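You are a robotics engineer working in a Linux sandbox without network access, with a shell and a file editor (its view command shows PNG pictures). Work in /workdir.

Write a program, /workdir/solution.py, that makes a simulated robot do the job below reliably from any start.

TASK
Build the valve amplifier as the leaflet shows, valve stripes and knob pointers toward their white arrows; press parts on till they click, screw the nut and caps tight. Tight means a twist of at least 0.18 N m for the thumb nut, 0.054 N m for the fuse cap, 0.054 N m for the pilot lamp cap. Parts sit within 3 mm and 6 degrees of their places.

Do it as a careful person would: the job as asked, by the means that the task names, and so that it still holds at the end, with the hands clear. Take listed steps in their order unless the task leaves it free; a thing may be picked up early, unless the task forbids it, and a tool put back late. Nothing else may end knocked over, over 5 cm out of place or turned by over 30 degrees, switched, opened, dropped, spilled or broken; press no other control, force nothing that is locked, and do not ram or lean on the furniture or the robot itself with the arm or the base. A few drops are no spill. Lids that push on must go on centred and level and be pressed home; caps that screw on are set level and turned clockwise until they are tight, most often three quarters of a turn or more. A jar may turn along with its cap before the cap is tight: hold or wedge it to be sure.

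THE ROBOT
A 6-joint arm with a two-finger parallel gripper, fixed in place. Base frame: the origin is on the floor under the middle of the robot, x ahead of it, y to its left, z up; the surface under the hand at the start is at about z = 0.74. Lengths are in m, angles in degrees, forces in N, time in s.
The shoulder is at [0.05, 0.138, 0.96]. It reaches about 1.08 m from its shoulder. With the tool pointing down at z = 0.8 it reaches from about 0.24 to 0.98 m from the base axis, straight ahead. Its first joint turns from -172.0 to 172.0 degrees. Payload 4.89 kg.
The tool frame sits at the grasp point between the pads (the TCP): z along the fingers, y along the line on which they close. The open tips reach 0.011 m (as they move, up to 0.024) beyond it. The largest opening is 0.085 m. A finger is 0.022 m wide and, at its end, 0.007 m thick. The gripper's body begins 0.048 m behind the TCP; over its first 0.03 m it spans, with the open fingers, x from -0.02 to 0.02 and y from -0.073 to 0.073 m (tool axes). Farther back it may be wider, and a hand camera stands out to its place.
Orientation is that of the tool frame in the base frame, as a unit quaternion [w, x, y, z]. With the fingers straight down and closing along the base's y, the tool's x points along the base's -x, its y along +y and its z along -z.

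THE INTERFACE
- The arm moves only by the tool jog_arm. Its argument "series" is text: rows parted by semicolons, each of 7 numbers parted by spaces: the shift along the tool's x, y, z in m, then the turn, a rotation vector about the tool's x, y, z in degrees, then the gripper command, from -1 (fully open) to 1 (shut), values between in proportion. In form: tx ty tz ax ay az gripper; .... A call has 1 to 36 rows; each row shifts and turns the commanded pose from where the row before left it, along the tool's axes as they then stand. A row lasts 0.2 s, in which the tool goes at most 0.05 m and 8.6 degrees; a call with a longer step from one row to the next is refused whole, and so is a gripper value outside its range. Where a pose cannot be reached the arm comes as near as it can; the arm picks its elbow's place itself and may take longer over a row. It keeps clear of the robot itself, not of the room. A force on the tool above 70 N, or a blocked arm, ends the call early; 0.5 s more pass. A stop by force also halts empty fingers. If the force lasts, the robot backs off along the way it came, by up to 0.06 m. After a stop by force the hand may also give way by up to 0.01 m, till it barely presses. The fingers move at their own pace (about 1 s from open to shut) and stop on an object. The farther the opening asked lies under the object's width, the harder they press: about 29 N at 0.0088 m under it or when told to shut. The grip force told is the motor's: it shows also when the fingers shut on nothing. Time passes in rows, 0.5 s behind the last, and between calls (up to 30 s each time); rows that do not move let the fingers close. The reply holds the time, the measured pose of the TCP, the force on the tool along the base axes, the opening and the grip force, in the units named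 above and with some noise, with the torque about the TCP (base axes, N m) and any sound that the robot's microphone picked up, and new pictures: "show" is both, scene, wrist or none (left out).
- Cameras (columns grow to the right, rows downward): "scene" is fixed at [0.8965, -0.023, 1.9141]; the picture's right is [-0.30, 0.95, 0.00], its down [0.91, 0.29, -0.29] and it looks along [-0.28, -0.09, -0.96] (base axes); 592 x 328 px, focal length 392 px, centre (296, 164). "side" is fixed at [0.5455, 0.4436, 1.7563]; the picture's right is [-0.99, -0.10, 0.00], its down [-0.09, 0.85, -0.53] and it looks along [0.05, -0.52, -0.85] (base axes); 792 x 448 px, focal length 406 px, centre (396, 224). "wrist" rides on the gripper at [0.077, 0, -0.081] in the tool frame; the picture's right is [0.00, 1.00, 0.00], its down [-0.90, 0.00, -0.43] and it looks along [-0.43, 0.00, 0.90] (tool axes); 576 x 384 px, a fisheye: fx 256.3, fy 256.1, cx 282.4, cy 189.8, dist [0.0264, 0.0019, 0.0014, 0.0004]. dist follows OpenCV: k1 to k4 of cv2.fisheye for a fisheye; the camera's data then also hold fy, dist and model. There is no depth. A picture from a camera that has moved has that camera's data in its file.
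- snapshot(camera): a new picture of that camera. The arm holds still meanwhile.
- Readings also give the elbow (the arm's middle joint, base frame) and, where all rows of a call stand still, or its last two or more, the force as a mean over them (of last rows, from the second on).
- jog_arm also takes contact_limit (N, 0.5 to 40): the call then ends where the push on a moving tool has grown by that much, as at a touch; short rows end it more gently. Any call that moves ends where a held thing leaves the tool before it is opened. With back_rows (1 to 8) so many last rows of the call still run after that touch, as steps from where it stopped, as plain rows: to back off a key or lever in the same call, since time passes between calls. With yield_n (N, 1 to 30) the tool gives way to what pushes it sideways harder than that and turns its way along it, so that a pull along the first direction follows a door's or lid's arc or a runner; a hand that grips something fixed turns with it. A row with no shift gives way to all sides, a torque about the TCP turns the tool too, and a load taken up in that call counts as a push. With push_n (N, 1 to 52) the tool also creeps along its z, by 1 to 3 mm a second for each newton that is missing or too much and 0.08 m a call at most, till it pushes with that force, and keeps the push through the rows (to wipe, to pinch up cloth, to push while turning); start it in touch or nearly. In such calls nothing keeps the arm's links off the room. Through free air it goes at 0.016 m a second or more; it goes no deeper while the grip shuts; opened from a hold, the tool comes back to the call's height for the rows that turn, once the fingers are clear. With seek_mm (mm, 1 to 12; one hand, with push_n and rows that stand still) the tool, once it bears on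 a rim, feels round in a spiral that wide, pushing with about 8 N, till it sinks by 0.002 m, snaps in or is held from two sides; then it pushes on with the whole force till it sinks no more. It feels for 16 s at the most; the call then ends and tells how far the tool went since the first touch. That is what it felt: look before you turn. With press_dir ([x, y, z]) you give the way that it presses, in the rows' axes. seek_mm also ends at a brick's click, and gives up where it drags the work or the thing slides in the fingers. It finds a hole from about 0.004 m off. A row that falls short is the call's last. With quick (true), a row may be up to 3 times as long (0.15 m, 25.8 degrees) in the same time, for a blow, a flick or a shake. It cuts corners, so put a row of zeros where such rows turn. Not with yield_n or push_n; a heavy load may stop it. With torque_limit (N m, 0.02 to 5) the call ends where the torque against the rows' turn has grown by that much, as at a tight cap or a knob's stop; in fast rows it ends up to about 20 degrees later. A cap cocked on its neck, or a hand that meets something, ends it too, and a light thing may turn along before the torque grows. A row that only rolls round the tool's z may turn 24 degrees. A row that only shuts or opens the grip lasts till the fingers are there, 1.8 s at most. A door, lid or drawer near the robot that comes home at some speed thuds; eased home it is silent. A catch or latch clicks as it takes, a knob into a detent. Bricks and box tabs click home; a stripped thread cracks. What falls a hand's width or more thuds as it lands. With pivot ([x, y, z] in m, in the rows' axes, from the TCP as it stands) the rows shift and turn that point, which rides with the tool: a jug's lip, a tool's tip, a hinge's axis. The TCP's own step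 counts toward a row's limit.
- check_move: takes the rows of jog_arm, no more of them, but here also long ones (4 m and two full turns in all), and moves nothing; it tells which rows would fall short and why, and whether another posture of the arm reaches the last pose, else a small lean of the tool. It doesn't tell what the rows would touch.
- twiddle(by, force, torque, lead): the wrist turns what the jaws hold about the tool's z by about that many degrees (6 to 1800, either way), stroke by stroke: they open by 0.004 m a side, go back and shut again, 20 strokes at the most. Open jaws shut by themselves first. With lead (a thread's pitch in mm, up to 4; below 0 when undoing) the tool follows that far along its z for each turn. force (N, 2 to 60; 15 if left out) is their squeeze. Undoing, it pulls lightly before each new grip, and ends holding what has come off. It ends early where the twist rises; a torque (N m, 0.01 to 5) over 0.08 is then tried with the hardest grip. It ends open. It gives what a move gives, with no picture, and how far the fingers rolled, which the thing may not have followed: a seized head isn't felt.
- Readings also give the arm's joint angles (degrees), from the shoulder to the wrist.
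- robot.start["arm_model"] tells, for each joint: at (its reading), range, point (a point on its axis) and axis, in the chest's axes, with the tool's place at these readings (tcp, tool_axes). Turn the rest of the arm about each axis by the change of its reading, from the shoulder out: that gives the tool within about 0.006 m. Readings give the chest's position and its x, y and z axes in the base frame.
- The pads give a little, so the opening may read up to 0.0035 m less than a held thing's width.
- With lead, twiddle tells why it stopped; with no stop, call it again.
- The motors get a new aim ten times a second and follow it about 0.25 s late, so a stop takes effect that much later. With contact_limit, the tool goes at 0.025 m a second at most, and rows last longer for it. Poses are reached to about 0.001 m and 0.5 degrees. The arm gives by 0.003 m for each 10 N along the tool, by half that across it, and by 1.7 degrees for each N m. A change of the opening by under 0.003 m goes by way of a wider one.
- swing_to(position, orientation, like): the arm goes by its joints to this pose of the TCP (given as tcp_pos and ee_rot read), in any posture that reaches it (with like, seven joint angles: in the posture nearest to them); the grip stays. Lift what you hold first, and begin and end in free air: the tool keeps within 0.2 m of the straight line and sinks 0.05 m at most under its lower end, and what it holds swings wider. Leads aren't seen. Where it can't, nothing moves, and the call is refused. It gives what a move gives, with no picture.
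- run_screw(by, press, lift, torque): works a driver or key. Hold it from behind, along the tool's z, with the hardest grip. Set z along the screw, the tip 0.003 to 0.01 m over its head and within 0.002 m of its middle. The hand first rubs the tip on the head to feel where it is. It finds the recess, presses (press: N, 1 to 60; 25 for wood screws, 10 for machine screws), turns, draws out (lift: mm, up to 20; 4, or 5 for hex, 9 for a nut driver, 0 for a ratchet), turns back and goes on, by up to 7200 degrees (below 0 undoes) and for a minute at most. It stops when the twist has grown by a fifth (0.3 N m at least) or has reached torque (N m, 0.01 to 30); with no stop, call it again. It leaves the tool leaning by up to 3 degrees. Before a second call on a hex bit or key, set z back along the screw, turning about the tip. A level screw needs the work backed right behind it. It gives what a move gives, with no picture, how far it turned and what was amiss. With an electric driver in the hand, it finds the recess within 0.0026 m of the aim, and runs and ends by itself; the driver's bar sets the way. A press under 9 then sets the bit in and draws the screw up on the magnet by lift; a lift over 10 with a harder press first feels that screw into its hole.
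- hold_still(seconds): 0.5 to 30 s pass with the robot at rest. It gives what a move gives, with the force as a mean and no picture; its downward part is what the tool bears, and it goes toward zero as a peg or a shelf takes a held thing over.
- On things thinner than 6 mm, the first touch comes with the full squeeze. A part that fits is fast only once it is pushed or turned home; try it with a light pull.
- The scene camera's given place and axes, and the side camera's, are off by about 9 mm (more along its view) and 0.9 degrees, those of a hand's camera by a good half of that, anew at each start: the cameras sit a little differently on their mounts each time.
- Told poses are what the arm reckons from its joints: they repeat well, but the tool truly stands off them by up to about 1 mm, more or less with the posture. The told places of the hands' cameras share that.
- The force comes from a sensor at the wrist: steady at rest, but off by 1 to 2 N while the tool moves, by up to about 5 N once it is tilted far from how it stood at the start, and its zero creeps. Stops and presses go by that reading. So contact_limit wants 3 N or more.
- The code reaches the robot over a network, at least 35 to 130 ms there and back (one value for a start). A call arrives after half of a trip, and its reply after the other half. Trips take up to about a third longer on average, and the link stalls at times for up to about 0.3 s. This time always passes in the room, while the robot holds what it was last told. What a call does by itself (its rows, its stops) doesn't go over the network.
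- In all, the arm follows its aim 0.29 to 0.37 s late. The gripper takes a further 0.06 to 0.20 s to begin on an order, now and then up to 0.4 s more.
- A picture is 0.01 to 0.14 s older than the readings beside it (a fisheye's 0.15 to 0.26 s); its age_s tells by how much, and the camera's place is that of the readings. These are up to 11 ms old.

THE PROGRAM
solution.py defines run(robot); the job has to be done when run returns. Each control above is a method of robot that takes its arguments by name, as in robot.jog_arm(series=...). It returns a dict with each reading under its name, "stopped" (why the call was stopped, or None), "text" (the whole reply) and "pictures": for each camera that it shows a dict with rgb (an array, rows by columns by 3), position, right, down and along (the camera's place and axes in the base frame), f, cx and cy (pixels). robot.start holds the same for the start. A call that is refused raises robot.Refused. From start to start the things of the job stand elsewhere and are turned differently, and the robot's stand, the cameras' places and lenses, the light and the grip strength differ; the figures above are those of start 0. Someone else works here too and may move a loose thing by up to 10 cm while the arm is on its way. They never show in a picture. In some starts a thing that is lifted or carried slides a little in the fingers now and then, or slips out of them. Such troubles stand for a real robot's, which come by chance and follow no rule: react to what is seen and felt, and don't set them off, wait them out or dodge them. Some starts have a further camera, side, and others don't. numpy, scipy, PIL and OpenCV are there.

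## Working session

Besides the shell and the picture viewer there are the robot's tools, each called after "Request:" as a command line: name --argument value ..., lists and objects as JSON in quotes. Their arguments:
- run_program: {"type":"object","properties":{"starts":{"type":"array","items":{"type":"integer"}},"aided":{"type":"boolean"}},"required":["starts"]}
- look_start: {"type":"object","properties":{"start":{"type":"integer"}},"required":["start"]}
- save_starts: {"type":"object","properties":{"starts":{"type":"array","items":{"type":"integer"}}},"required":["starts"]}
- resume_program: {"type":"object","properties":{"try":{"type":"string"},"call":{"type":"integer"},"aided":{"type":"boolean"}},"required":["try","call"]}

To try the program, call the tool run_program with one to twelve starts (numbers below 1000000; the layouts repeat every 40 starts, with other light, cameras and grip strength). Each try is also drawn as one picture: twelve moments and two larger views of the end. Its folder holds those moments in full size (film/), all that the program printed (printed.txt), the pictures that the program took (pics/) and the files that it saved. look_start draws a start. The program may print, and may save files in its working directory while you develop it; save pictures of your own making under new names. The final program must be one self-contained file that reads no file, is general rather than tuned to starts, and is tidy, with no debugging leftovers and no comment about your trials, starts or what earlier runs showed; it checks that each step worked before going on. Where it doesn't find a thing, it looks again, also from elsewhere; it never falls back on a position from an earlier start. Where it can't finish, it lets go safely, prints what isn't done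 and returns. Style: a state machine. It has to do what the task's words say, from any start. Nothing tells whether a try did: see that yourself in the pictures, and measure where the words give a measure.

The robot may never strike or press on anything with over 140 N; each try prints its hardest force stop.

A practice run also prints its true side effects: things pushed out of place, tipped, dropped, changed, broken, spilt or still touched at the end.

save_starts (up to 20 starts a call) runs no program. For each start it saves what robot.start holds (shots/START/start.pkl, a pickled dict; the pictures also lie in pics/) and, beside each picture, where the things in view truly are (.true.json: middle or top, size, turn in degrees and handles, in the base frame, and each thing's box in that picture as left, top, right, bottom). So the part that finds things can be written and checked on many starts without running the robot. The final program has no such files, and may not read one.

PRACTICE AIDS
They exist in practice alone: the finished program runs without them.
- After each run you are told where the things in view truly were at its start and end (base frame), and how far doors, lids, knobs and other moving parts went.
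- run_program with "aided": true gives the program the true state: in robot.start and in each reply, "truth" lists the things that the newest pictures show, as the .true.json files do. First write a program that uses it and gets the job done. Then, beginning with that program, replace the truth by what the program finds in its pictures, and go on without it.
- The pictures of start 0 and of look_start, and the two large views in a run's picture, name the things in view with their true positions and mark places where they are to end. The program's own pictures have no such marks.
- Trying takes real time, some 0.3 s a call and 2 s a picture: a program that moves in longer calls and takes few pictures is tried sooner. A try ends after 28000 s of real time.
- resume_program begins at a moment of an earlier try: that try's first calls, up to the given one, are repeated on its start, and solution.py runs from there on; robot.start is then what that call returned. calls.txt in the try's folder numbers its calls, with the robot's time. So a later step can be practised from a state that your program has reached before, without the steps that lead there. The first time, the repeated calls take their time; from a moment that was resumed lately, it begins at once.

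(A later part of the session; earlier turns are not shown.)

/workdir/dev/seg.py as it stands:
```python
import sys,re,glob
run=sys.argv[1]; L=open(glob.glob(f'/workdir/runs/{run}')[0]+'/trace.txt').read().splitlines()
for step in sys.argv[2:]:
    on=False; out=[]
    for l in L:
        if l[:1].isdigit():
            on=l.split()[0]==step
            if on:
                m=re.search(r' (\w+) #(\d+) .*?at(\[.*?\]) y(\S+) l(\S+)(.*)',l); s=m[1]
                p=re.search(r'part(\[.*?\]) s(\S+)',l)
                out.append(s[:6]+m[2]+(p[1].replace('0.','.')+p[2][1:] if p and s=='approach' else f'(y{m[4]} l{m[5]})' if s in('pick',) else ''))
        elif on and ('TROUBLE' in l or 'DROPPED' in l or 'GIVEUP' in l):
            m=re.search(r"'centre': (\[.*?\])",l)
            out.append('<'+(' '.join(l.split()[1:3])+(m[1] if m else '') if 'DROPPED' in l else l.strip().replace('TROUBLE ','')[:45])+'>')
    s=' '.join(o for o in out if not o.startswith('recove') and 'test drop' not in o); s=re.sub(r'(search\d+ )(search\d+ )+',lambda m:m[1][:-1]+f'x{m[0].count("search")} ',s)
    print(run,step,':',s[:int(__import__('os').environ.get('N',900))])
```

Request:
run_program --starts '[45,48,74,49,50,51,54,55]'

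```text
start 45: the program ran to its end; ended at 1325 s after 480 calls; force stops 0; side effects: none; picture: runs/030_start45/film.png
truly, at the start (base frame, m): amplifier chassis middle [0.74, -0.249, 0.793], turned -92.0 degrees; ring transformer middle [0.676, -0.53, 0.755], turned -1.0 degrees; clamping washer middle [0.611, 0.087, 0.773], turned -56.0 degrees; fuse middle [0.646, 0.033, 0.768], turned -56.0 degrees; rectifier valve middle [0.575, 0.14, 0.802], turned -36.0 degrees; power valve middle [0.667, 0.124, 0.794], turned -71.0 degrees; power valve middle [0.632, 0.177, 0.794], turned -26.0 degrees; small valve middle [0.739, 0.018, 0.783], turned -81.0 degrees; small valve middle [0.682, -0.02, 0.783], turned -46.0 degrees; valve shield middle [0.56, -0.718, 0.772], turned 142.0 degrees; valve shield middle [0.873, -0.634, 0.772], turned 141.0 degrees; can capacitor middle [0.503, -0.355, 0.765], turned -19.0 degrees; can capacitor middle [0.48, -0.51, 0.765], turned 15.0 degrees; red knob middle [0.665, -0.675, 0.75], turned 107.0 degrees; cream knob middle [0.536, -0.593, 0.75], turned 99.0 degrees; cream knob middle [0.663, -0.454, 0.75], turned 25.0 degrees
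truly, at the end (base frame, m): amplifier chassis middle [0.739, -0.249, 0.793], turned -92.0 degrees; ring transformer middle [0.802, -0.137, 0.812], turned 11.0 degrees; clamping washer middle [0.801, -0.136, 0.828], turned -60.0 degrees; rectifier valve middle [0.806, -0.217, 0.84], turned -91.0 degrees; power valve middle [0.801, -0.367, 0.832], turned -92.0 degrees; power valve middle [0.804, -0.292, 0.832], turned -91.0 degrees; small valve middle [0.733, -0.373, 0.821], turned -92.0 degrees; small valve middle [0.735, -0.305, 0.821], turned -93.0 degrees; valve shield middle [0.735, -0.305, 0.829], turned 171.0 degrees; valve shield middle [0.733, -0.373, 0.829], turned 141.0 degrees; can capacitor middle [0.738, -0.181, 0.821], turned 115.0 degrees; can capacitor middle [0.738, -0.241, 0.821], turned 1.0 degrees; red knob middle [0.673, -0.192, 0.81], turned -91.0 degrees; cream knob middle [0.671, -0.252, 0.81], turned -92.0 degrees; cream knob middle [0.669, -0.312, 0.81], turned -92.0 degrees; black knob middle [0.667, -0.372, 0.81], turned -94.0 degrees
left 0 [] 0pick:the part has slipped out of the fingers; 0search*2; 0aim:the part has slipped out of the fingers; 0set_down; 5set_down; 6set_down; 18set_down; 19set_down

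start 48: the program ran to its end; ended at 1177 s after 422 calls; force stops 0; side effects: none; picture: runs/030_start48/film.png
truly, at the start (base frame, m): amplifier chassis middle [0.788, -0.056, 0.793], turned -92.0 degrees; ring transformer middle [0.765, -0.407, 0.755], turned -164.0 degrees; clamping washer middle [0.711, 0.284, 0.773], turned -85.0 degrees; fuse middle [0.717, 0.22, 0.768], turned -85.0 degrees; rectifier valve middle [0.706, 0.348, 0.802], turned -65.0 degrees; power valve middle [0.779, 0.29, 0.794], turned -100.0 degrees; power valve middle [0.773, 0.353, 0.794], turned -55.0 degrees; small valve middle [0.79, 0.162, 0.783], turned -110.0 degrees; small valve middle [0.722, 0.156, 0.783], turned -75.0 degrees; valve shield middle [0.789, -0.534, 0.772], turned 132.0 degrees; valve shield middle [0.654, -0.27, 0.772], turned -59.0 degrees; can capacitor middle [0.784, -0.288, 0.765], turned 134.0 degrees; can capacitor middle [0.859, -0.308, 0.765], turned -78.0 degrees; red knob middle [0.465, -0.503, 0.75], turned 10.0 degrees; cream knob middle [0.671, -0.511, 0.75], turned 23.0 degrees; cream knob middle [0.856, -0.575, 0.75], turned -25.0 degrees
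truly, at the end (base frame, m): amplifier chassis middle [0.787, -0.056, 0.793], turned -92.0 degrees; ring transformer middle [0.849, 0.057, 0.812], turned 91.0 degrees; clamping washer middle [0.849, 0.057, 0.828], turned -59.0 degrees; rectifier valve middle [0.854, -0.023, 0.84], turned -92.0 degrees; power valve middle [0.852, -0.098, 0.832], turned -92.0 degrees; power valve middle [0.85, -0.173, 0.832], turned -91.0 degrees; small valve middle [0.781, -0.179, 0.821], turned -91.0 degrees; small valve middle [0.783, -0.111, 0.821], turned -93.0 degrees; valve shield middle [0.781, -0.179, 0.829], turned 147.0 degrees; valve shield middle [0.783, -0.111, 0.829], turned -44.0 degrees; can capacitor middle [0.785, 0.013, 0.821], turned -107.0 degrees; can capacitor middle [0.785, -0.048, 0.821], turned -93.0 degrees; red knob middle [0.721, 0.001, 0.81], turned -91.0 degrees; cream knob middle [0.719, -0.059, 0.81], turned -91.0 degrees; cream knob middle [0.717, -0.118, 0.81], turned -92.0 degrees; black knob middle [0.715, -0.178, 0.81], turned -90.0 degrees
left 0 [] 6set_down; 9set_down

start 74: the program ran to its end; ended at 1131 s after 402 calls; force stops 0; side effects: none; picture: runs/030_start74/film.png
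truly, at the start (base frame, m): amplifier chassis middle [0.708, -0.138, 0.793], turned -171.0 degrees; ring transformer middle [0.625, -0.361, 0.755], turned 121.0 degrees; clamping washer middle [0.602, 0.177, 0.773], turned -97.0 degrees; fuse middle [0.594, 0.113, 0.768], turned -97.0 degrees; rectifier valve middle [0.61, 0.24, 0.802], turned -77.0 degrees; power valve middle [0.67, 0.169, 0.794], turned -112.0 degrees; power valve middle [0.677, 0.232, 0.794], turned -67.0 degrees; small valve middle [0.654, 0.042, 0.783], turned -122.0 degrees; small valve middle [0.586, 0.05, 0.783], turned -87.0 degrees; valve shield middle [0.476, -0.329, 0.772], turned -166.0 degrees; valve shield middle [0.775, -0.368, 0.772], turned 66.0 degrees; can capacitor middle [0.884, -0.319, 0.765], turned -138.0 degrees; can capacitor middle [0.715, -0.53, 0.765], turned -24.0 degrees; red knob middle [0.607, -0.565, 0.75], turned -112.0 degrees; cream knob middle [0.928, -0.482, 0.75], turned -119.0 degrees; cream knob middle [0.744, -0.307, 0.75], turned -96.0 degrees
truly, at the end (base frame, m): amplifier chassis middle [0.708, -0.138, 0.793], turned -171.0 degrees; ring transformer middle [0.83, -0.178, 0.812], turned 76.0 degrees; clamping washer middle [0.83, -0.178, 0.828], turned -94.0 degrees; fuse middle [0.834, -0.104, 0.814], turned -97.0 degrees; rectifier valve middle [0.753, -0.198, 0.84], turned -172.0 degrees; power valve middle [0.678, -0.209, 0.832], turned -171.0 degrees; power valve middle [0.604, -0.22, 0.832], turned -172.0 degrees; small valve middle [0.585, -0.155, 0.821], turned -170.0 degrees; small valve middle [0.652, -0.144, 0.821], turned -171.0 degrees; valve shield middle [0.652, -0.144, 0.829], turned -151.0 degrees; valve shield middle [0.585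, -0.155, 0.829], turned 80.0 degrees; can capacitor middle [0.716, -0.135, 0.821], turned -168.0 degrees; can capacitor middle [0.775, -0.123, 0.821], turned -26.0 degrees; red knob middle [0.752, -0.062, 0.81], turned -171.0 degrees; cream knob middle [0.633, -0.08, 0.81], turned -171.0 degrees; cream knob middle [0.693, -0.071, 0.81], turned -170.0 degrees
left 0 [] 9set_down; 10set_down

start 49: the program ran to its end; ended at 1161 s after 412 calls; force stops 0; side effects: none; picture: runs/030_start49/film.png
truly, at the start (base frame, m): amplifier chassis middle [0.534, -0.23, 0.793], turned -167.0 degrees; ring transformer middle [0.339, -0.479, 0.755], turned -97.0 degrees; clamping washer middle [0.554, 0.083, 0.773], turned -83.0 degrees; fuse middle [0.562, 0.019, 0.768], turned -83.0 degrees; rectifier valve middle [0.547, 0.146, 0.802], turned -63.0 degrees; power valve middle [0.622, 0.091, 0.794], turned -98.0 degrees; power valve middle [0.614, 0.154, 0.794], turned -53.0 degrees; small valve middle [0.637, -0.037, 0.783], turned -108.0 degrees; small valve middle [0.569, -0.045, 0.783], turned -73.0 degrees; valve shield middle [0.721, -0.477, 0.772], turned 79.0 degrees; valve shield middle [0.408, -0.65, 0.772], turned 20.0 degrees; can capacitor middle [0.644, -0.402, 0.765], turned 75.0 degrees; can capacitor middle [0.517, -0.441, 0.765], turned -43.0 degrees; red knob middle [0.428, -0.512, 0.75], turned 156.0 degrees; cream knob middle [0.534, -0.549, 0.75], turned -167.0 degrees; cream knob middle [0.56, -0.617, 0.75], turned -149.0 degrees
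truly, at the end (base frame, m): amplifier chassis middle [0.533, -0.229, 0.793], turned -167.0 degrees; ring transformer middle [0.659, -0.26, 0.812], turned -97.0 degrees; clamping washer middle [0.658, -0.26, 0.828], turned -82.0 degrees; fuse middle [0.658, -0.187, 0.814], turned -98.0 degrees; rectifier valve middle [0.582, -0.286, 0.84], turned -167.0 degrees; power valve middle [0.509, -0.302, 0.832], turned -167.0 degrees; power valve middle [0.436, -0.319, 0.832], turned -166.0 degrees; small valve middle [0.412, -0.254, 0.821], turned -167.0 degrees; small valve middle [0.478, -0.239, 0.821], turned -168.0 degrees; valve shield middle [0.412, -0.254, 0.829], turned 108.0 degrees; valve shield middle [0.478, -0.239, 0.829], turned 20.0 degrees; can capacitor middle [0.541, -0.225, 0.821], turned 60.0 degrees; can capacitor middle [0.599, -0.21, 0.821], turned 17.0 degrees; red knob middle [0.572, -0.151, 0.81], turned -167.0 degrees; cream knob middle [0.514, -0.164, 0.81], turned -167.0 degrees; cream knob middle [0.455, -0.177, 0.81], turned -167.0 degrees
left 0 [] 5set_down; 6set_down

start 50: the program ran to its end; ended at 1435 s after 521 calls; force stops 0; side effects: none; picture: runs/030_start50/film.png
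truly, at the start (base frame, m): amplifier chassis middle [0.663, -0.172, 0.793], turned 10.0 degrees; ring transformer middle [0.873, -0.544, 0.755], turned -89.0 degrees; clamping washer middle [0.701, 0.131, 0.773], turned -92.0 degrees; rectifier valve middle [0.703, 0.194, 0.802], turned -72.0 degrees; power valve middle [0.769, 0.129, 0.794], turned -107.0 degrees; power valve middle [0.771, 0.193, 0.794], turned -62.0 degrees; small valve middle [0.766, 0.001, 0.783], turned -117.0 degrees; small valve middle [0.698, 0.003, 0.783], turned -82.0 degrees; valve shield middle [0.83, -0.339, 0.772], turned -167.0 degrees; valve shield middle [0.63, -0.49, 0.772], turned 46.0 degrees; can capacitor middle [0.793, -0.477, 0.765], turned -94.0 degrees; can capacitor middle [0.685, -0.614, 0.765], turned -150.0 degrees; red knob middle [0.824, -0.738, 0.75], turned 99.0 degrees; cream knob middle [0.693, -0.721, 0.75], turned -75.0 degrees; cream knob middle [0.794, -0.417, 0.75], turned 135.0 degrees; black knob middle [0.637, -0.387, 0.75], turned -17.0 degrees
truly, at the end (base frame, m): amplifier chassis middle [0.663, -0.171, 0.793], turned 10.0 degrees; ring transformer middle [0.54, -0.134, 0.812], turned -119.0 degrees; clamping washer middle [0.54, -0.134, 0.828], turned -59.0 degrees; rectifier valve middle [0.617, -0.112, 0.84], turned 9.0 degrees; power valve middle [0.69, -0.099, 0.832], turned 9.0 degrees; power valve middle [0.764, -0.086, 0.832], turned 11.0 degrees; small valve middle [0.785, -0.151, 0.821], turned 11.0 degrees; small valve middle [0.718, -0.163, 0.821], turned 9.0 degrees; valve shield middle [0.785, -0.151, 0.829], turned 178.0 degrees; valve shield middle [0.718, -0.163, 0.829], turned 30.0 degrees; can capacitor middle [0.655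, -0.175, 0.821], turned -124.0 degrees; can capacitor middle [0.597, -0.187, 0.821], turned 180.0 degrees; red knob middle [0.621, -0.248, 0.81], turned 10.0 degrees; cream knob middle [0.739, -0.227, 0.81], turned 11.0 degrees; cream knob middle [0.68, -0.237, 0.81], turned 10.0 degrees; black knob middle [0.798, -0.216, 0.81], turned 11.0 degrees
left 0 [] 0set_down; 5set_down; 7set_down*2; 7aim:the part has slipped out of the fingers; 7search; 9set_down; 10aim:the part has slipped out of the fingers*2; 10search*2; 10set_down*3

start 51: the program ran to its end; ended at 1144 s after 410 calls; force stops 0; side effects: none; picture: runs/030_start51/film.png
truly, at the start (base frame, m): amplifier chassis middle [0.678, -0.185, 0.793], turned -89.0 degrees; ring transformer middle [0.643, -0.401, 0.755], turned -90.0 degrees; clamping washer middle [0.51, 0.168, 0.773], turned -66.0 degrees; rectifier valve middle [0.485, 0.227, 0.802], turned -46.0 degrees; power valve middle [0.572, 0.195, 0.794], turned -81.0 degrees; power valve middle [0.547, 0.254, 0.794], turned -36.0 degrees; small valve middle [0.624, 0.078, 0.783], turned -91.0 degrees; small valve middle [0.561, 0.051, 0.783], turned -56.0 degrees; valve shield middle [0.381, -0.587, 0.772], turned 166.0 degrees; valve shield middle [0.831, -0.685, 0.772], turned -92.0 degrees; can capacitor middle [0.539, -0.436, 0.765], turned -76.0 degrees; can capacitor middle [0.721, -0.562, 0.765], turned 77.0 degrees; red knob middle [0.503, -0.504, 0.75], turned -29.0 degrees; cream knob middle [0.49, -0.053, 0.75], turned -116.0 degrees; cream knob middle [0.848, -0.55, 0.75], turned 85.0 degrees; black knob middle [0.46, -0.307, 0.75], turned 59.0 degrees
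truly, at the end (base frame, m): amplifier chassis middle [0.677, -0.186, 0.793], turned -88.0 degrees; ring transformer middle [0.732, -0.069, 0.812], turned -179.0 degrees; clamping washer middle [0.732, -0.069, 0.828], turned -54.0 degrees; rectifier valve middle [0.742, -0.149, 0.84], turned -86.0 degrees; power valve middle [0.746, -0.299, 0.832], turned -88.0 degrees; power valve middle [0.744, -0.224, 0.832], turned -88.0 degrees; small valve middle [0.678, -0.31, 0.821], turned -87.0 degrees; small valve middle [0.676, -0.242, 0.821], turned -88.0 degrees; valve shield middle [0.676, -0.242, 0.829], turned 166.0 degrees; valve shield middle [0.678, -0.31, 0.829], turned -76.0 degrees; can capacitor middle [0.671, -0.118, 0.821], turned 44.0 degrees; can capacitor middle [0.674, -0.178, 0.821], turned 62.0 degrees; red knob middle [0.607, -0.132, 0.81], turned -88.0 degrees; cream knob middle [0.609, -0.192, 0.81], turned -87.0 degrees; cream knob middle [0.61, -0.252, 0.81], turned -88.0 degrees; black knob middle [0.612, -0.312, 0.81], turned -89.0 degrees
left 0 [] 6pick:the fingers did not close on the fuse cap; 9set_down; 19set_down

start 54: the program ran to its end; ended at 1296 s after 435 calls; force stops 0; side effects: none; picture: runs/030_start54/film.png
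truly, at the start (base frame, m): amplifier chassis middle [0.689, -0.078, 0.793], turned -82.0 degrees; ring transformer middle [0.664, -0.331, 0.755], turned -88.0 degrees; clamping washer middle [0.717, 0.284, 0.773], turned -78.0 degrees; fuse middle [0.729, 0.221, 0.768], turned -78.0 degrees; rectifier valve middle [0.704, 0.347, 0.802], turned -58.0 degrees; power valve middle [0.783, 0.298, 0.794], turned -93.0 degrees; power valve middle [0.77, 0.361, 0.794], turned -48.0 degrees; small valve middle [0.809, 0.172, 0.783], turned -103.0 degrees; small valve middle [0.742, 0.159, 0.783], turned -68.0 degrees; valve shield middle [0.59, -0.526, 0.772], turned 82.0 degrees; valve shield middle [0.522, -0.263, 0.772], turned -101.0 degrees; can capacitor middle [0.837, -0.482, 0.765], turned 110.0 degrees; can capacitor middle [0.607, -0.401, 0.765], turned -11.0 degrees; red knob middle [0.716, -0.585, 0.75], turned -94.0 degrees; cream knob middle [0.736, -0.301, 0.75], turned 174.0 degrees; cream knob middle [0.735, -0.42, 0.75], turned -91.0 degrees
truly, at the end (base frame, m): amplifier chassis middle [0.688, -0.078, 0.793], turned -82.0 degrees; ring transformer middle [0.73, 0.044, 0.812], turned -178.0 degrees; clamping washer middle [0.729, 0.044, 0.828], turned -133.0 degrees; fuse middle [0.655, 0.048, 0.814], turned -78.0 degrees; rectifier valve middle [0.748, -0.034, 0.84], turned -82.0 degrees; power valve middle [0.759, -0.108, 0.832], turned -81.0 degrees; power valve middle [0.77, -0.183, 0.832], turned -81.0 degrees; small valve middle [0.704, -0.201, 0.821], turned -80.0 degrees; small valve middle [0.694, -0.134, 0.821], turned -82.0 degrees; valve shield middle [0.704, -0.201, 0.829], turned 97.0 degrees; valve shield middle [0.694, -0.134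, 0.829], turned -86.0 degrees; can capacitor middle [0.685, -0.071, 0.821], turned 110.0 degrees; can capacitor middle [0.674, -0.012, 0.821], turned 94.0 degrees; red knob middle [0.613, -0.034, 0.81], turned -82.0 degrees; cream knob middle [0.622, -0.093, 0.81], turned -81.0 degrees; cream knob middle [0.63, -0.153, 0.81], turned -82.0 degrees
left 0 [] 2set_down; 6pick:the fingers did not close on the fuse cap; 7set_down; 10set_down; 12set_down

start 55: the program ran to its end; ended at 1199 s after 425 calls; force stops 0; side effects: none; picture: runs/030_start55/film.png
truly, at the start (base frame, m): amplifier chassis middle [0.626, -0.154, 0.793], turned 10.0 degrees; ring transformer middle [0.768, -0.38, 0.755], turned -35.0 degrees; clamping washer middle [0.6, 0.167, 0.773], turned -58.0 degrees; rectifier valve middle [0.567, 0.221, 0.802], turned -38.0 degrees; power valve middle [0.658, 0.202, 0.794], turned -73.0 degrees; power valve middle [0.624, 0.257, 0.794], turned -28.0 degrees; small valve middle [0.726, 0.094, 0.783], turned -83.0 degrees; small valve middle [0.668, 0.058, 0.783], turned -48.0 degrees; valve shield middle [0.783, -0.53, 0.772], turned 86.0 degrees; valve shield middle [0.636, -0.631, 0.772], turned -95.0 degrees; can capacitor middle [0.626, -0.475, 0.765], turned 33.0 degrees; can capacitor middle [0.446, -0.386, 0.765], turned -105.0 degrees; red knob middle [0.609, -0.389, 0.75], turned -104.0 degrees; cream knob middle [0.684, -0.46, 0.75], turned -73.0 degrees; cream knob middle [0.452, -0.458, 0.75], turned 83.0 degrees; black knob middle [0.702, -0.653, 0.75], turned 39.0 degrees
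truly, at the end (base frame, m): amplifier chassis middle [0.625, -0.154, 0.793], turned 10.0 degrees; ring transformer middle [0.502, -0.116, 0.812], turned -51.0 degrees; clamping washer middle [0.502, -0.116, 0.828], turned -55.0 degrees; rectifier valve middle [0.579, -0.095, 0.84], turned 10.0 degrees; power valve middle [0.727, -0.069, 0.832], turned 10.0 degrees; power valve middle [0.653, -0.082, 0.832], turned 10.0 degrees; small valve middle [0.748, -0.135, 0.821], turned 10.0 degrees; small valve middle [0.681, -0.146, 0.821], turned 9.0 degrees; valve shield middle [0.748, -0.135, 0.829], turned 89.0 degrees; valve shield middle [0.681, -0.146, 0.829], turned -91.0 degrees; can capacitor middle [0.618, -0.157, 0.821], turned 33.0 degrees; can capacitor middle [0.559, -0.169, 0.821], turned -105.0 degrees; red knob middle [0.582, -0.23, 0.81], turned 11.0 degrees; cream knob middle [0.701, -0.21, 0.81], turned 10.0 degrees; cream knob middle [0.642, -0.22, 0.81], turned 10.0 degrees; black knob middle [0.76, -0.199, 0.81], turned 10.0 degrees
left 0 [] 5set_down; 10set_down; 18set_down
```

```bash
cd /workdir && diff -rq src dev/src_v5 && echo "src = v5" && N=520 python3 dev/seg.py 030_start45 0 && N=700 python3 dev/seg.py 030_start50 7 10 && grep -h " twi " runs/030*/trace.txt | grep -c "torque asked"; grep -h "heard" runs/030*/trace.txt | sed 's/.*heard=//' | cut -d' ' -f1 | sort | uniq -c; ls runs/030_start50/film | tail -3
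```

```text
src = v5
030_start45 0 : survey0 calibr13 take_s29 approa29[.675 -.528 .740].81 pick31(y89 l0) <the part has slipped out of the fingers> search37 approa39[.676 -.528 .740].76 pick41(y-38 l-0) aim46 <the part has slipped out of the fingers> search48 approa50[.779 -.226 .796].45 pick52(y-10 l0) aim58 aim60 set_do60 approa67[.555 -.145 .740].33 pick69(y-5 l0) aim75 insert77 releas82 check84
030_start50 7 : approa168[.823 -.736 .740].55 pick170(y-56 l-43) set_do174 approa181[.510 -.565 .740].65 pick183(y-38 l-0) aim189 <the part has slipped out of the fingers> search191 approa193[.472 -.378 .760].52 pick195(y-30 l45) set_do200 approa206[.510 -.390 .740].43 pick208(y-44 l0) aim212 insert214 press218 releas219 check221
030_start50 10 : approa271[.636 -.387 .740].52 approa273[.637 -.387 .740].54 pick275(y-67 l0) aim280 <the part has slipped out of the fingers> search282 approa284[.580 -.375 .760].82 pick286(y0 l45) set_do290 approa295[.580 -.380 .754].87 pick297(y-0 l50) set_do303 approa310[.605 -.385 .740].52 pick312(y0 l-0) aim318 <the part has slipped out of the fingers> search320 approa322[.583 -.382 .754].45 pick324(y-153 l-45) set_do329 approa334[.600 -.375 .740].66 pick336(y-153 l0) aim342 insert344 press351 releas352 check354
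24
    112 snap
09_976s.png
10_1334s.png
11_1435s.png
```

View /workdir/runs/030_start50/film.png

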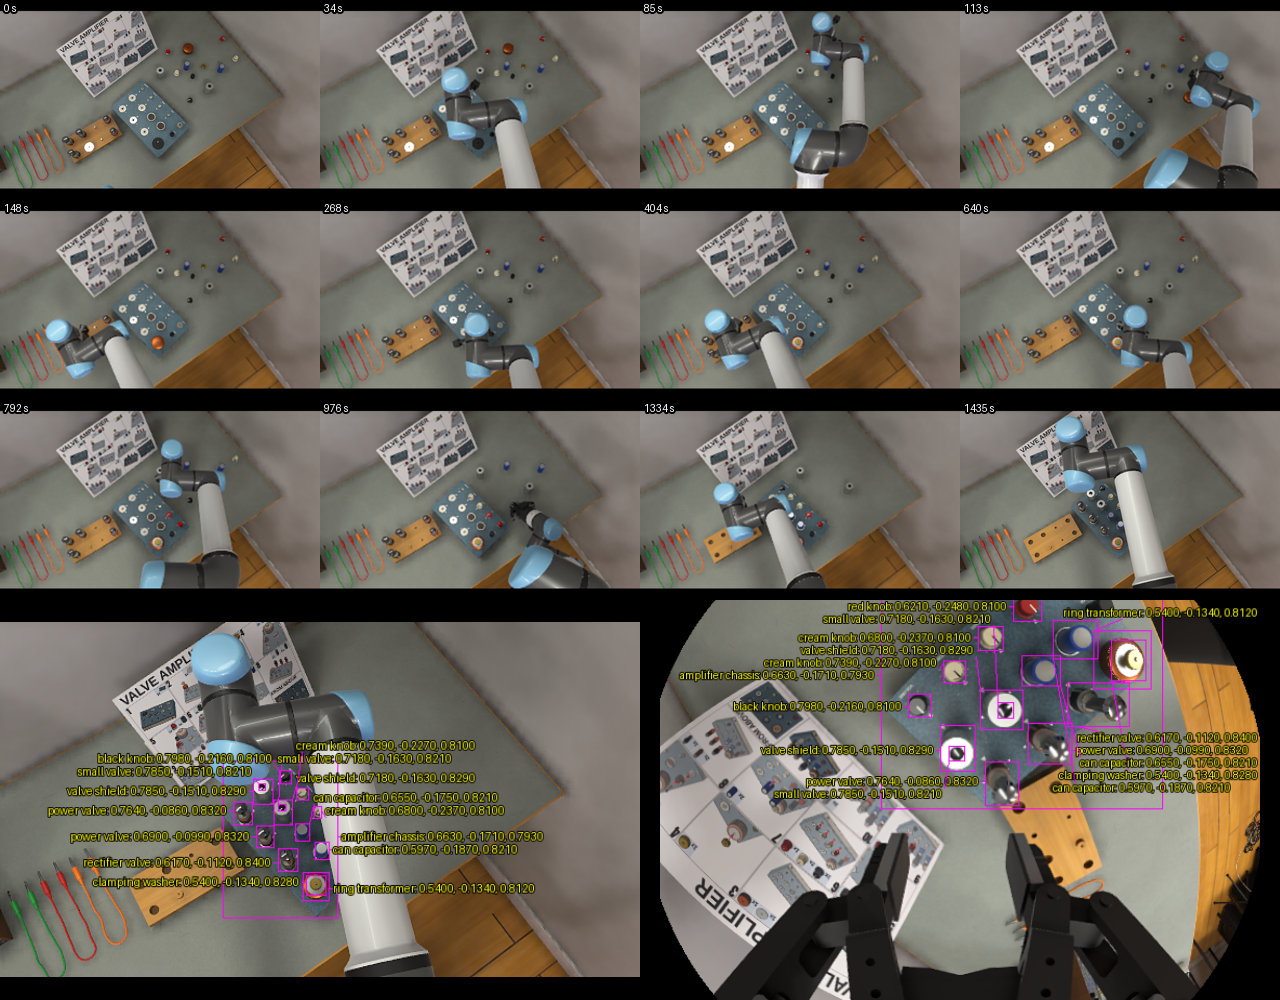

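```bash
cd /workdir && ls && wc -l src/*.py && cat build.sh && diff -r src dev/src_v5 && echo same; df -h . | tail -1; free -m
```

```text
__pycache__
base.py
build.sh
cal0.py
cal1.py
chassis_views.pkl
d0.npy
dev
geo.py
geo2.py
geo3.py
pics
runs
shots
solution.py
src
start0
t1.py
util.py
v
  107 src/a_base.py
  133 src/b_things.py
  132 src/c_view.py
  162 src/d_fit.py
  196 src/e_find.py
  102 src/k_kin.py
  272 src/l_world.py
   83 src/m_arm.py
  188 src/n_plan.py
  544 src/p_job.py
 1919 total
#!/bin/sh
cd /workdir; if [ "$1" = final ]; then cat src/*.py > solution.py; else cat src/*.py dev/trace.py > solution.py; fi; python3 -m py_compile solution.py
same
/dev/vda        252G  7.0G   75G   9% /
               total        used        free      shared  buff/cache   available
Mem:            3984         326        3714          13         135        3657
Swap:              0           0           0
```

```bash
cd /workdir && cat src/a_base.py src/b_things.py src/c_view.py
```

```text
"""Builds the valve amplifier: a state machine over the steps of the leaflet.

Every part is found in the pictures of the hand camera, gripped from above, measured
again in the fingers, and fitted under force control. Lengths are in metres and angles
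in degrees, except where a table says millimetres.
"""
import copy
import itertools
from collections import Counter
from contextlib import suppress
from dataclasses import dataclass, field, replace
from functools import cached_property, lru_cache

import cv2
import numpy as np
from scipy import ndimage
from scipy.interpolate import RegularGridInterpolator
from scipy.optimize import least_squares
from scipy.spatial.transform import Rotation

MM = 0.001
UP = np.array([0.0, 0.0, 1.0])
TABLE = 0.74


# ---------------------------------------------------------------- geometry

def wrap(angle):
    return (angle + 180.0) % 360.0 - 180.0


def heading(vector):
    return float(np.degrees(np.arctan2(vector[1], vector[0])))


def along(angle):
    """Level unit vector (or vectors) with this heading."""
    a = np.radians(angle)
    return np.stack([np.cos(a), np.sin(a), np.zeros_like(a)], -1)


def unit(vectors):
    return vectors / np.maximum(np.linalg.norm(vectors, axis=-1, keepdims=True), 1e-12)


def spacing(a, b):
    """Level distance between points."""
    return np.linalg.norm(np.asarray(a)[..., :2] - np.asarray(b)[..., :2], axis=-1)


def turn_z(angle):
    return np.array([along(angle), along(angle + 90.0), UP]).T


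def ramp(value, zero, one):
    return np.clip((value - zero) / (one - zero), 0, 1)


def grid(*ranges):
    """All combinations of the values given, one to a row."""
    return np.stack(np.meshgrid(*ranges, indexing="ij"), -1).reshape(-1, len(ranges))


def steps(half, step):
    """Values from -half to half."""
    return np.arange(-round(half / step), round(half / step) + 1) * step


@dataclass(frozen=True)
class Pose:
    """A place, and turns about the vertical (yaw), then the turned x axis (roll), then the turned y axis (lean)."""
    at: np.ndarray
    yaw: float = 0.0
    lean: float = 0.0
    roll: float = 0.0

    @property
    def angles(self):
        return np.array([self.yaw, self.lean, self.roll])

    @cached_property
    def axes(self):
        return Rotation.from_euler("ZXY", [self.yaw, self.roll, self.lean], degrees=True).as_matrix()

    @property
    def tool_axes(self):
        """The axes of a tool in this pose: it points down, its camera toward -x."""
        return self.axes * [-1, 1, -1]

    def to_world(self, points):
        return self.at + np.asarray(points) @ self.axes.T

    def to_local(self, points):
        return (np.asarray(points) - self.at) @ self.axes

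    def shifted(self, shift):
        return replace(self, at=self.at + shift)

    def raised(self, height):
        return self.shifted(UP * height)

    def at_height(self, z):
        return self.raised(z - self.at[2])


class Trouble(Exception):
    """A step did not go as it should."""


# ---------------------------------------------------------------- the kit (millimetres)

@dataclass(frozen=True)
class Kind:
    """A sort of part. Its shape is a stack of convex pieces, each a list of (radius, height)."""
    name: str
    colour: str
    band: tuple           # a radius, and the heights between which it has that colour
    outline: tuple        # the pieces that show clearly from above
    width: float          # between the pads
    tips: float           # height of the finger tips above the foot, when gripped
    mark: str = ""        # what shows its direction: a pointer or a stripe
    underside: tuple = ()  # the pieces that show once it has fallen over
    tilts: tuple = ()     # the leans at which it may then lie
    bulge: tuple = ()     # (radius, top) of what the outline leaves out

    @cached_property
    def hull(self):
        """Radii and tops, in metres, of upright cylinders that together hold the part."""
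        return np.array([np.vstack(self.outline).max(0), *self.bulge]) * MM

    @property
    def radius(self):
        return self.hull[:, 0].max()

    @property
    def height(self):
        return self.hull[:, 1].max()

    def resting(self, point, yaw, lean):
        """The pose of a part that rests on a floor, its middle over this point of it."""
        radii, heights = np.vstack([*self.outline, *self.underside, (0, 0)]).T * MM
        axis = Pose(point, yaw, lean).axes[:, 2]
        lift = np.max(radii * np.hypot(*axis[:2]) - heights * axis[2])
        return Pose(point - self.height / 2 * axis * [1, 1, 0] + UP * lift, yaw, lean)


def rings(height, *radii):
    return tuple(((radius, height),) for radius in radii)


def drum(radius, foot, top, *circles):
    """A cylinder, with its top face and the circles on that."""
    return ((radius, foot), (radius, top)), *rings(top, radius, *circles)


def dome(radius, foot, top):
    return tuple((radius * np.cos(a), foot + (top - foot) * np.sin(a)) for a in np.radians([0, 20, 40, 60, 80]))


def knob(colour):
    skirt, body = ((13.5, 0.5), (13.5, 3)), ((11, 3.7), (11, 19), (9.7, 20))
    return Kind(f"{colour} knob", colour, (9.4, 0.5, 19.5), (skirt, body, *rings(20, 9.7)), 21.5, 6,
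                "pointer", rings(0.5, 13.5, 3), (95, 180))


def valve(name, colour, base, crown, width, tips, tilt, bulge=()):
    pins, plate = ((9.5, 2), (9.5, base[0])), ((8, base[1]), (8, crown[1]))
    return Kind(f"{name} valve", colour, (14.5, *base), (*drum(16, *base), dome(*crown)), width, tips,
                "stripe", (pins, *rings(base[0], 16), plate), (tilt,), bulge)


TRANSFORMER = Kind("transformer", "copper", (20, 2, 29), (((28.7, 4), (28.2, 28)), *rings(29.7, 3.3)), 58, 8)
WASHER = Kind("washer", "steel", (15, 2, 2), rings(2, 21, 2.8), 41.5, -4.5)
NUT = Kind("thumb nut", "brass", (8.2, 3.3, 14), drum(11.7, 3.3, 14, 2.7), 25, 3,
           underside=(((7, 0), (7, 3.3)), *rings(0, 7, 2.7)), tilts=(90, 180), bulge=((12.5, 14),))
BULB = Kind("bulb", "brass", (3, 0, 13), (((5.2, 14), *dome(5.2, 24.5, 28.5)),), 10.5, 19,
            underside=(((4, 0), (4, 14)),), tilts=(87,))
FUSE = Kind("fuse", "steel", (2, 0, 32), drum(3, 10, 32), 6.4, 24, underside=(((3, 0), (3, 32)),), tilts=(90,))
LAMP_CAP = Kind("lamp cap", "red", (9, 10, 28), (*rings(10, 13), ((12, 10), *dome(12, 16, 28))), 26, 3,
                underside=(((13, 0), (13, 10)), *rings(0, 13, 10)), tilts=(95, 115, 135, 155, 180))
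FUSE_CAP = Kind("fuse cap", "black", (7.4, 0.4, 20.5), drum(10.5, 0.4, 20.5), 21, 6,
                underside=rings(0.4, 10.5, 7.5), tilts=(90, 180))
RED_KNOB, CREAM_KNOB, BLACK_KNOB = map(knob, ("red", "cream", "black"))
CAPACITOR = Kind("capacitor", "blue", (10.5, 0.7, 50), (((15, 0.7), (15, 49)), *rings(50, 11.7)), 30, 30,
                 underside=rings(0.7, 15), tilts=(90, 180))
RECTIFIER = valve("rectifier", "black", (13.5, 34), (14.1, 98, 108.5), 41, 65, 85, ((20.5, 90),))
POWER_VALVE = valve("power", "brown", (14, 34.5), (14.5, 82, 93.5), 29.5, 61, 92)
SMALL_VALVE = valve("small", "red", (14.6, 30.5), (14, 61, 71.5), 28, 43, 93)
SHIELD = Kind("shield", "steel", (12, 0, 65), rings(65, 17.5, 7.8), 39.5, 40,
              underside=(((20, 0), (20, 63.5)), *rings(0, 20, 17)), tilts=(90, 180), bulge=((20, 65),))

LOOSE = (TRANSFORMER, NUT, LAMP_CAP, FUSE_CAP, RED_KNOB, CREAM_KNOB, BLACK_KNOB, CAPACITOR, SHIELD)
TWINS = ((LAMP_CAP, RED_KNOB), (FUSE_CAP, BLACK_KNOB))   # a cap and a knob that look alike
TWIN_CONTRAST = 0.22                                      # a pointer stands out more than this, a cap's top less
LEGIBLE = {"pointer": 0.11, "stripe": 0.22, "": 0.0}      # the least contrast at which a mark can be read

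CHASSIS_HALF, CHASSIS_TOP = np.array([160, 100]) * MM, TABLE + 56 * MM
SOCKETS = [(-35, 66), (40, 66), (115, 66), (56, -2), (124, -2)]
SHAFTS = [(-55, -68), (5, -68), (65, -68), (125, -68)]
CUPS = [(-68, -4), (-8, -2)]
BOLT, LAMP_HOLDER, FUSE_HOLDER = (-115, 58), (-125, -70), (-130, -14)
ARROWS = np.array([(x, y - 25, 0) for x, y in SOCKETS] + [(x, y + 20, 0) for x, y in SHAFTS]) * MM

RACK_HALF, RACK_TOP = np.array([122, 60]) * MM, TABLE + 22 * MM
RACK_SLOTS = [(RECTIFIER, (-96, -34, -14.6)), (WASHER, (-32, -34, 10)), (FUSE, (32, -34, -10)),
              (SMALL_VALVE, (96, -34, -14.6)), (POWER_VALVE, (-96, 34, -14.6)), (POWER_VALVE, (-32, 34, -14.6)),
              (BULB, (32, 34, -10)), (SMALL_VALVE, (96, 34, -14.6))]

LEAFLET_HALF, LEAFLET_DEPTH, LEAFLET_HEIGHT = 209 * MM, 150 * MM, 261 * MM


@dataclass(frozen=True)
class Step:
    """A step of the leaflet. Heights are those of the part's foot above the chassis's plate."""
    kind: Kind
    spot: tuple
    entry: float          # where the part first meets its fitting
    seat: float           # where it is home, or where its thread begins
    fastening: str = ""   # a click, a screw, or none
    facing: float = 0.0   # heading of its mark on the chassis
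    pitch: float = 0.0
    travel: float = 0.0   # how far it screws down
    torque: float = 0.0   # what counts as tight, in N m


STEPS = [
    Step(TRANSFORMER, BOLT, 50, 1),
    Step(WASHER, BOLT, 50, 31),
    Step(NUT, BOLT, 50, 38, "screw", pitch=0.8, travel=5, torque=0.18),
    Step(BULB, LAMP_HOLDER, 13, 2, "click"),
    Step(FUSE, FUSE_HOLDER, 24, 2),
    Step(LAMP_CAP, LAMP_HOLDER, 30, 10, "screw", pitch=1.5, travel=3, torque=0.054),
    Step(FUSE_CAP, FUSE_HOLDER, 34, 19, "screw", pitch=1.5, travel=3, torque=0.054),
    *(Step(kind, spot, 16, 4, "click", 90)
      for kind, spot in zip((RED_KNOB, CREAM_KNOB, CREAM_KNOB, BLACK_KNOB), SHAFTS)),
    *(Step(CAPACITOR, spot, 12, 0, "click") for spot in CUPS),
    *(Step(kind, spot, 4, -10.6, "click", -90)
      for kind, spot in zip((RECTIFIER, POWER_VALVE, POWER_VALVE, SMALL_VALVE, SMALL_VALVE), SOCKETS)),
    *(Step(SHIELD, spot, 62, 0.5, "click") for spot in SOCKETS[3:]),
]


# ---------------------------------------------------------------- pictures

def sample(image, pixels, smooth=cv2.INTER_LINEAR):
    """The image's values at any array of pixel places; zero outside."""
    flat = pixels.reshape(-1, 2).astype(np.float32)
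    padded = np.resize(flat, (-(-len(flat) // 1024), 1024, 2))
    values = cv2.remap(image, padded, None, smooth)
    return values.reshape(padded.shape[0] * 1024, -1)[:len(flat)].reshape(pixels.shape[:-1] + image.shape[2:])


def blur(image, sigma):
    return cv2.GaussianBlur(image.astype(np.float32), (0, 0), sigma)


MAT_TINT = (-0.011, -0.086)   # in white light
TOE = 14                      # a pixel's value plus this is a power of the light that fell on it


@dataclass
class Camera:
    """What is learnt about the hand camera: the error of its mount, and the colour cast of its pictures."""
    mount: np.ndarray = field(default_factory=lambda: np.zeros(6))
    cast: np.ndarray = field(default_factory=lambda: np.zeros(2))
    doubt: int = 14   # in pixels, how far things may show from where they are reckoned to


class View:
    """A picture of the hand camera, taken with the tool at `tool`."""

    def __init__(self, picture, camera, tool, opening):
        self.camera, self.tool, self.opening = camera, tool, opening
        self.rgb = picture["rgb"]
        self.focal = np.array([picture["f"], picture.get("fy", picture["f"])])
        self.centre = np.array([picture["cx"], picture["cy"]])
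        self.dist = picture["dist"]
        self.told_at = np.array(picture["position"])
        self.told_axes = Rotation.from_matrix(np.array([picture[k] for k in ("right", "down", "along")]).T).as_matrix()

    @property
    def at(self):
        return self.told_at + self.told_axes @ self.camera.mount[:3]

    def project(self, points):
        axes = self.told_axes @ Rotation.from_rotvec(self.camera.mount[3:]).as_matrix()
        local = (points - self.at) @ axes
        radial = np.maximum(np.hypot(local[..., 0], local[..., 1]), 1e-9)
        angle = np.arctan2(radial, local[..., 2])
        a2, k = angle * angle, [float(value) for value in self.dist]
        bent = angle * (1 + a2 * (k[0] + a2 * (k[1] + a2 * (k[2] + a2 * k[3]))))
        return self.centre + self.focal * local[..., :2] * (bent / radial)[..., None]

    def scale(self, point):
        """Pixels to the metre at this point."""
        return self.focal[0] / np.linalg.norm(point - self.at)

    @cached_property
    def clear(self):
        """One where neither the hand nor the rim of the lens is in the way."""
        rows, columns = np.indices(self.rgb.shape[:2])
        mask = (np.hypot(columns - self.centre[0], rows - self.centre[1]) < 0.47 * self.rgb.shape[1]).astype(np.uint8)
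        for low, high in finger_boxes(self.opening) + [PALM_BOX]:
            corners = self.project(self.tool.to_world(grid(*np.c_[low, high])))
            hull = cv2.convexHull(corners.astype(np.int32))
            cv2.fillConvexPoly(mask, hull, 0)
            cv2.polylines(mask, [hull], True, 0, 2 * self.camera.doubt)
        return mask.astype(np.float32)

    def shows(self, points):
        return sample(self.clear, self.project(points)) > 0.99

    def tints(self):
        """Logarithms of red over green and of blue over green, both counted from the mat's, and of green."""
        rgb = blur(self.rgb, 0.7)
        balanced = (rgb + TOE) * np.exp(-np.insert(self.camera.cast, 1, 0), dtype=np.float32) - TOE
        balanced = np.maximum(balanced, rgb[..., 1:2] * (rgb > 250))   # a channel at its limit is no darker than green
        red, green, blue = np.moveaxis(np.log(np.maximum(balanced, 0) + 8), 2, 0)
        return red - green - MAT_TINT[0], blue - green - MAT_TINT[1], green

    @cached_property
    def colours(self):
        """For each colour of the scene, how well each pixel fits it."""
        u, v, green = self.tints()
        mat = ramp(np.hypot(u, v), 0.045, 0.02)
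        weight = mat * self.clear + 1e-3
        light = green - blur(green * weight, 12) / blur(weight, 12)
        neutral = ramp(np.hypot(u - 0.02, v - 0.05), 0.11, 0.07)
        white = neutral * ramp(green - np.average(green, weights=weight), 0.1, 0.35)
        colours = {
            "mat": mat,
            "teal": ramp(np.hypot(u + 0.17, v - 0.14), 0.11, 0.06),
            "wood": ramp(np.hypot(2 * (u - 0.31) * (self.rgb[..., 0] < 248), v + 0.53), 0.3, 0.18),
            "blue": ramp(v, 0.2, 0.4),
            "red": ramp(u, 0.15, 0.35) * ramp(v / np.maximum(u, 0.1), -0.45, -0.25),
            "copper": ramp(u, 0.38, 0.48) * ramp(v, -0.15, -0.3),
            "brown": ramp(u, 0.13, 0.26) * ramp(np.abs(v / np.maximum(u, 0.1) + 0.6), 0.55, 0.35),
            "brass": ramp(v, -0.2, -0.35) * ramp(u / np.maximum(-v, 0.1), 0.65, 0.45),
            "cream": ramp(np.hypot(u - 0.07, v + 0.13), 0.11, 0.06),
            "dark": ramp(light, -0.25, -0.55),
            "black": ramp(np.hypot(u - 0.02, v - 0.05), 0.16, 0.1) * ramp(light, -0.25, -0.55),
            "steel": neutral * ramp(0.5 * u + v + 0.06 * np.abs(light), 0.015, 0.045),
            "hollow": ramp(np.hypot(u, v), 0.2, 0.12) * ramp(blur(light, 5) - light, 0.03, 0.25),
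            "print": ramp(blur(white * np.abs(light - blur(light, 2)), 5), 0.005, 0.02) * (1 - mat),
        }
        return {name: image.astype(np.float32) for name, image in colours.items()}

    @cached_property
    def edges(self):
        """The structure tensor, scaled so that faint edges count nearly as much as strong ones."""
        image = blur(self.rgb, 0.7)
        gx, gy = (cv2.Sobel(image, cv2.CV_32F, *order, scale=1 / 8) for order in ((1, 0), (0, 1)))
        tensor = np.dstack([(gx * gx).sum(2), (gx * gy).sum(2), (gy * gy).sum(2)])
        strongest = blur(cv2.dilate(tensor[..., 0] + tensor[..., 2], np.ones((5, 5))), 1.0)
        return tensor / (strongest + 60)[..., None]

    def edge_strength(self, points, normals):
        """From 0 to 1: how much of an edge with these normals lies at the points."""
        xx, xy, yy = np.moveaxis(sample(self.edges, self.project(points), cv2.INTER_CUBIC), -1, 0)
        nx, ny = normals.T
        across = xx * nx * nx + 2 * xy * nx * ny + yy * ny * ny
        return np.sqrt(np.maximum(3 * across - 2 * (xx + yy), 0))


def balance(camera, view):
    """Sets the camera's cast so that the commonest tint on the table in front of the robot is the mat's."""
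    polar = grid(np.arange(0.4, 0.85, 0.01), np.arange(-45.0, 25.0))
    points = along(polar[:, 1]) * polar[:, :1] + TABLE * UP
    for _ in range(3):
        tints = sample(np.dstack(view.tints()[:2]), view.project(points[view.shows(points)]))
        commonest = tints[::10][(np.linalg.norm(tints[::10, None] - tints, axis=2) < 0.02).sum(1).argmax()]
        camera.cast = camera.cast + np.median(tints[np.linalg.norm(tints - commonest, axis=1) < 0.04], axis=0)
```

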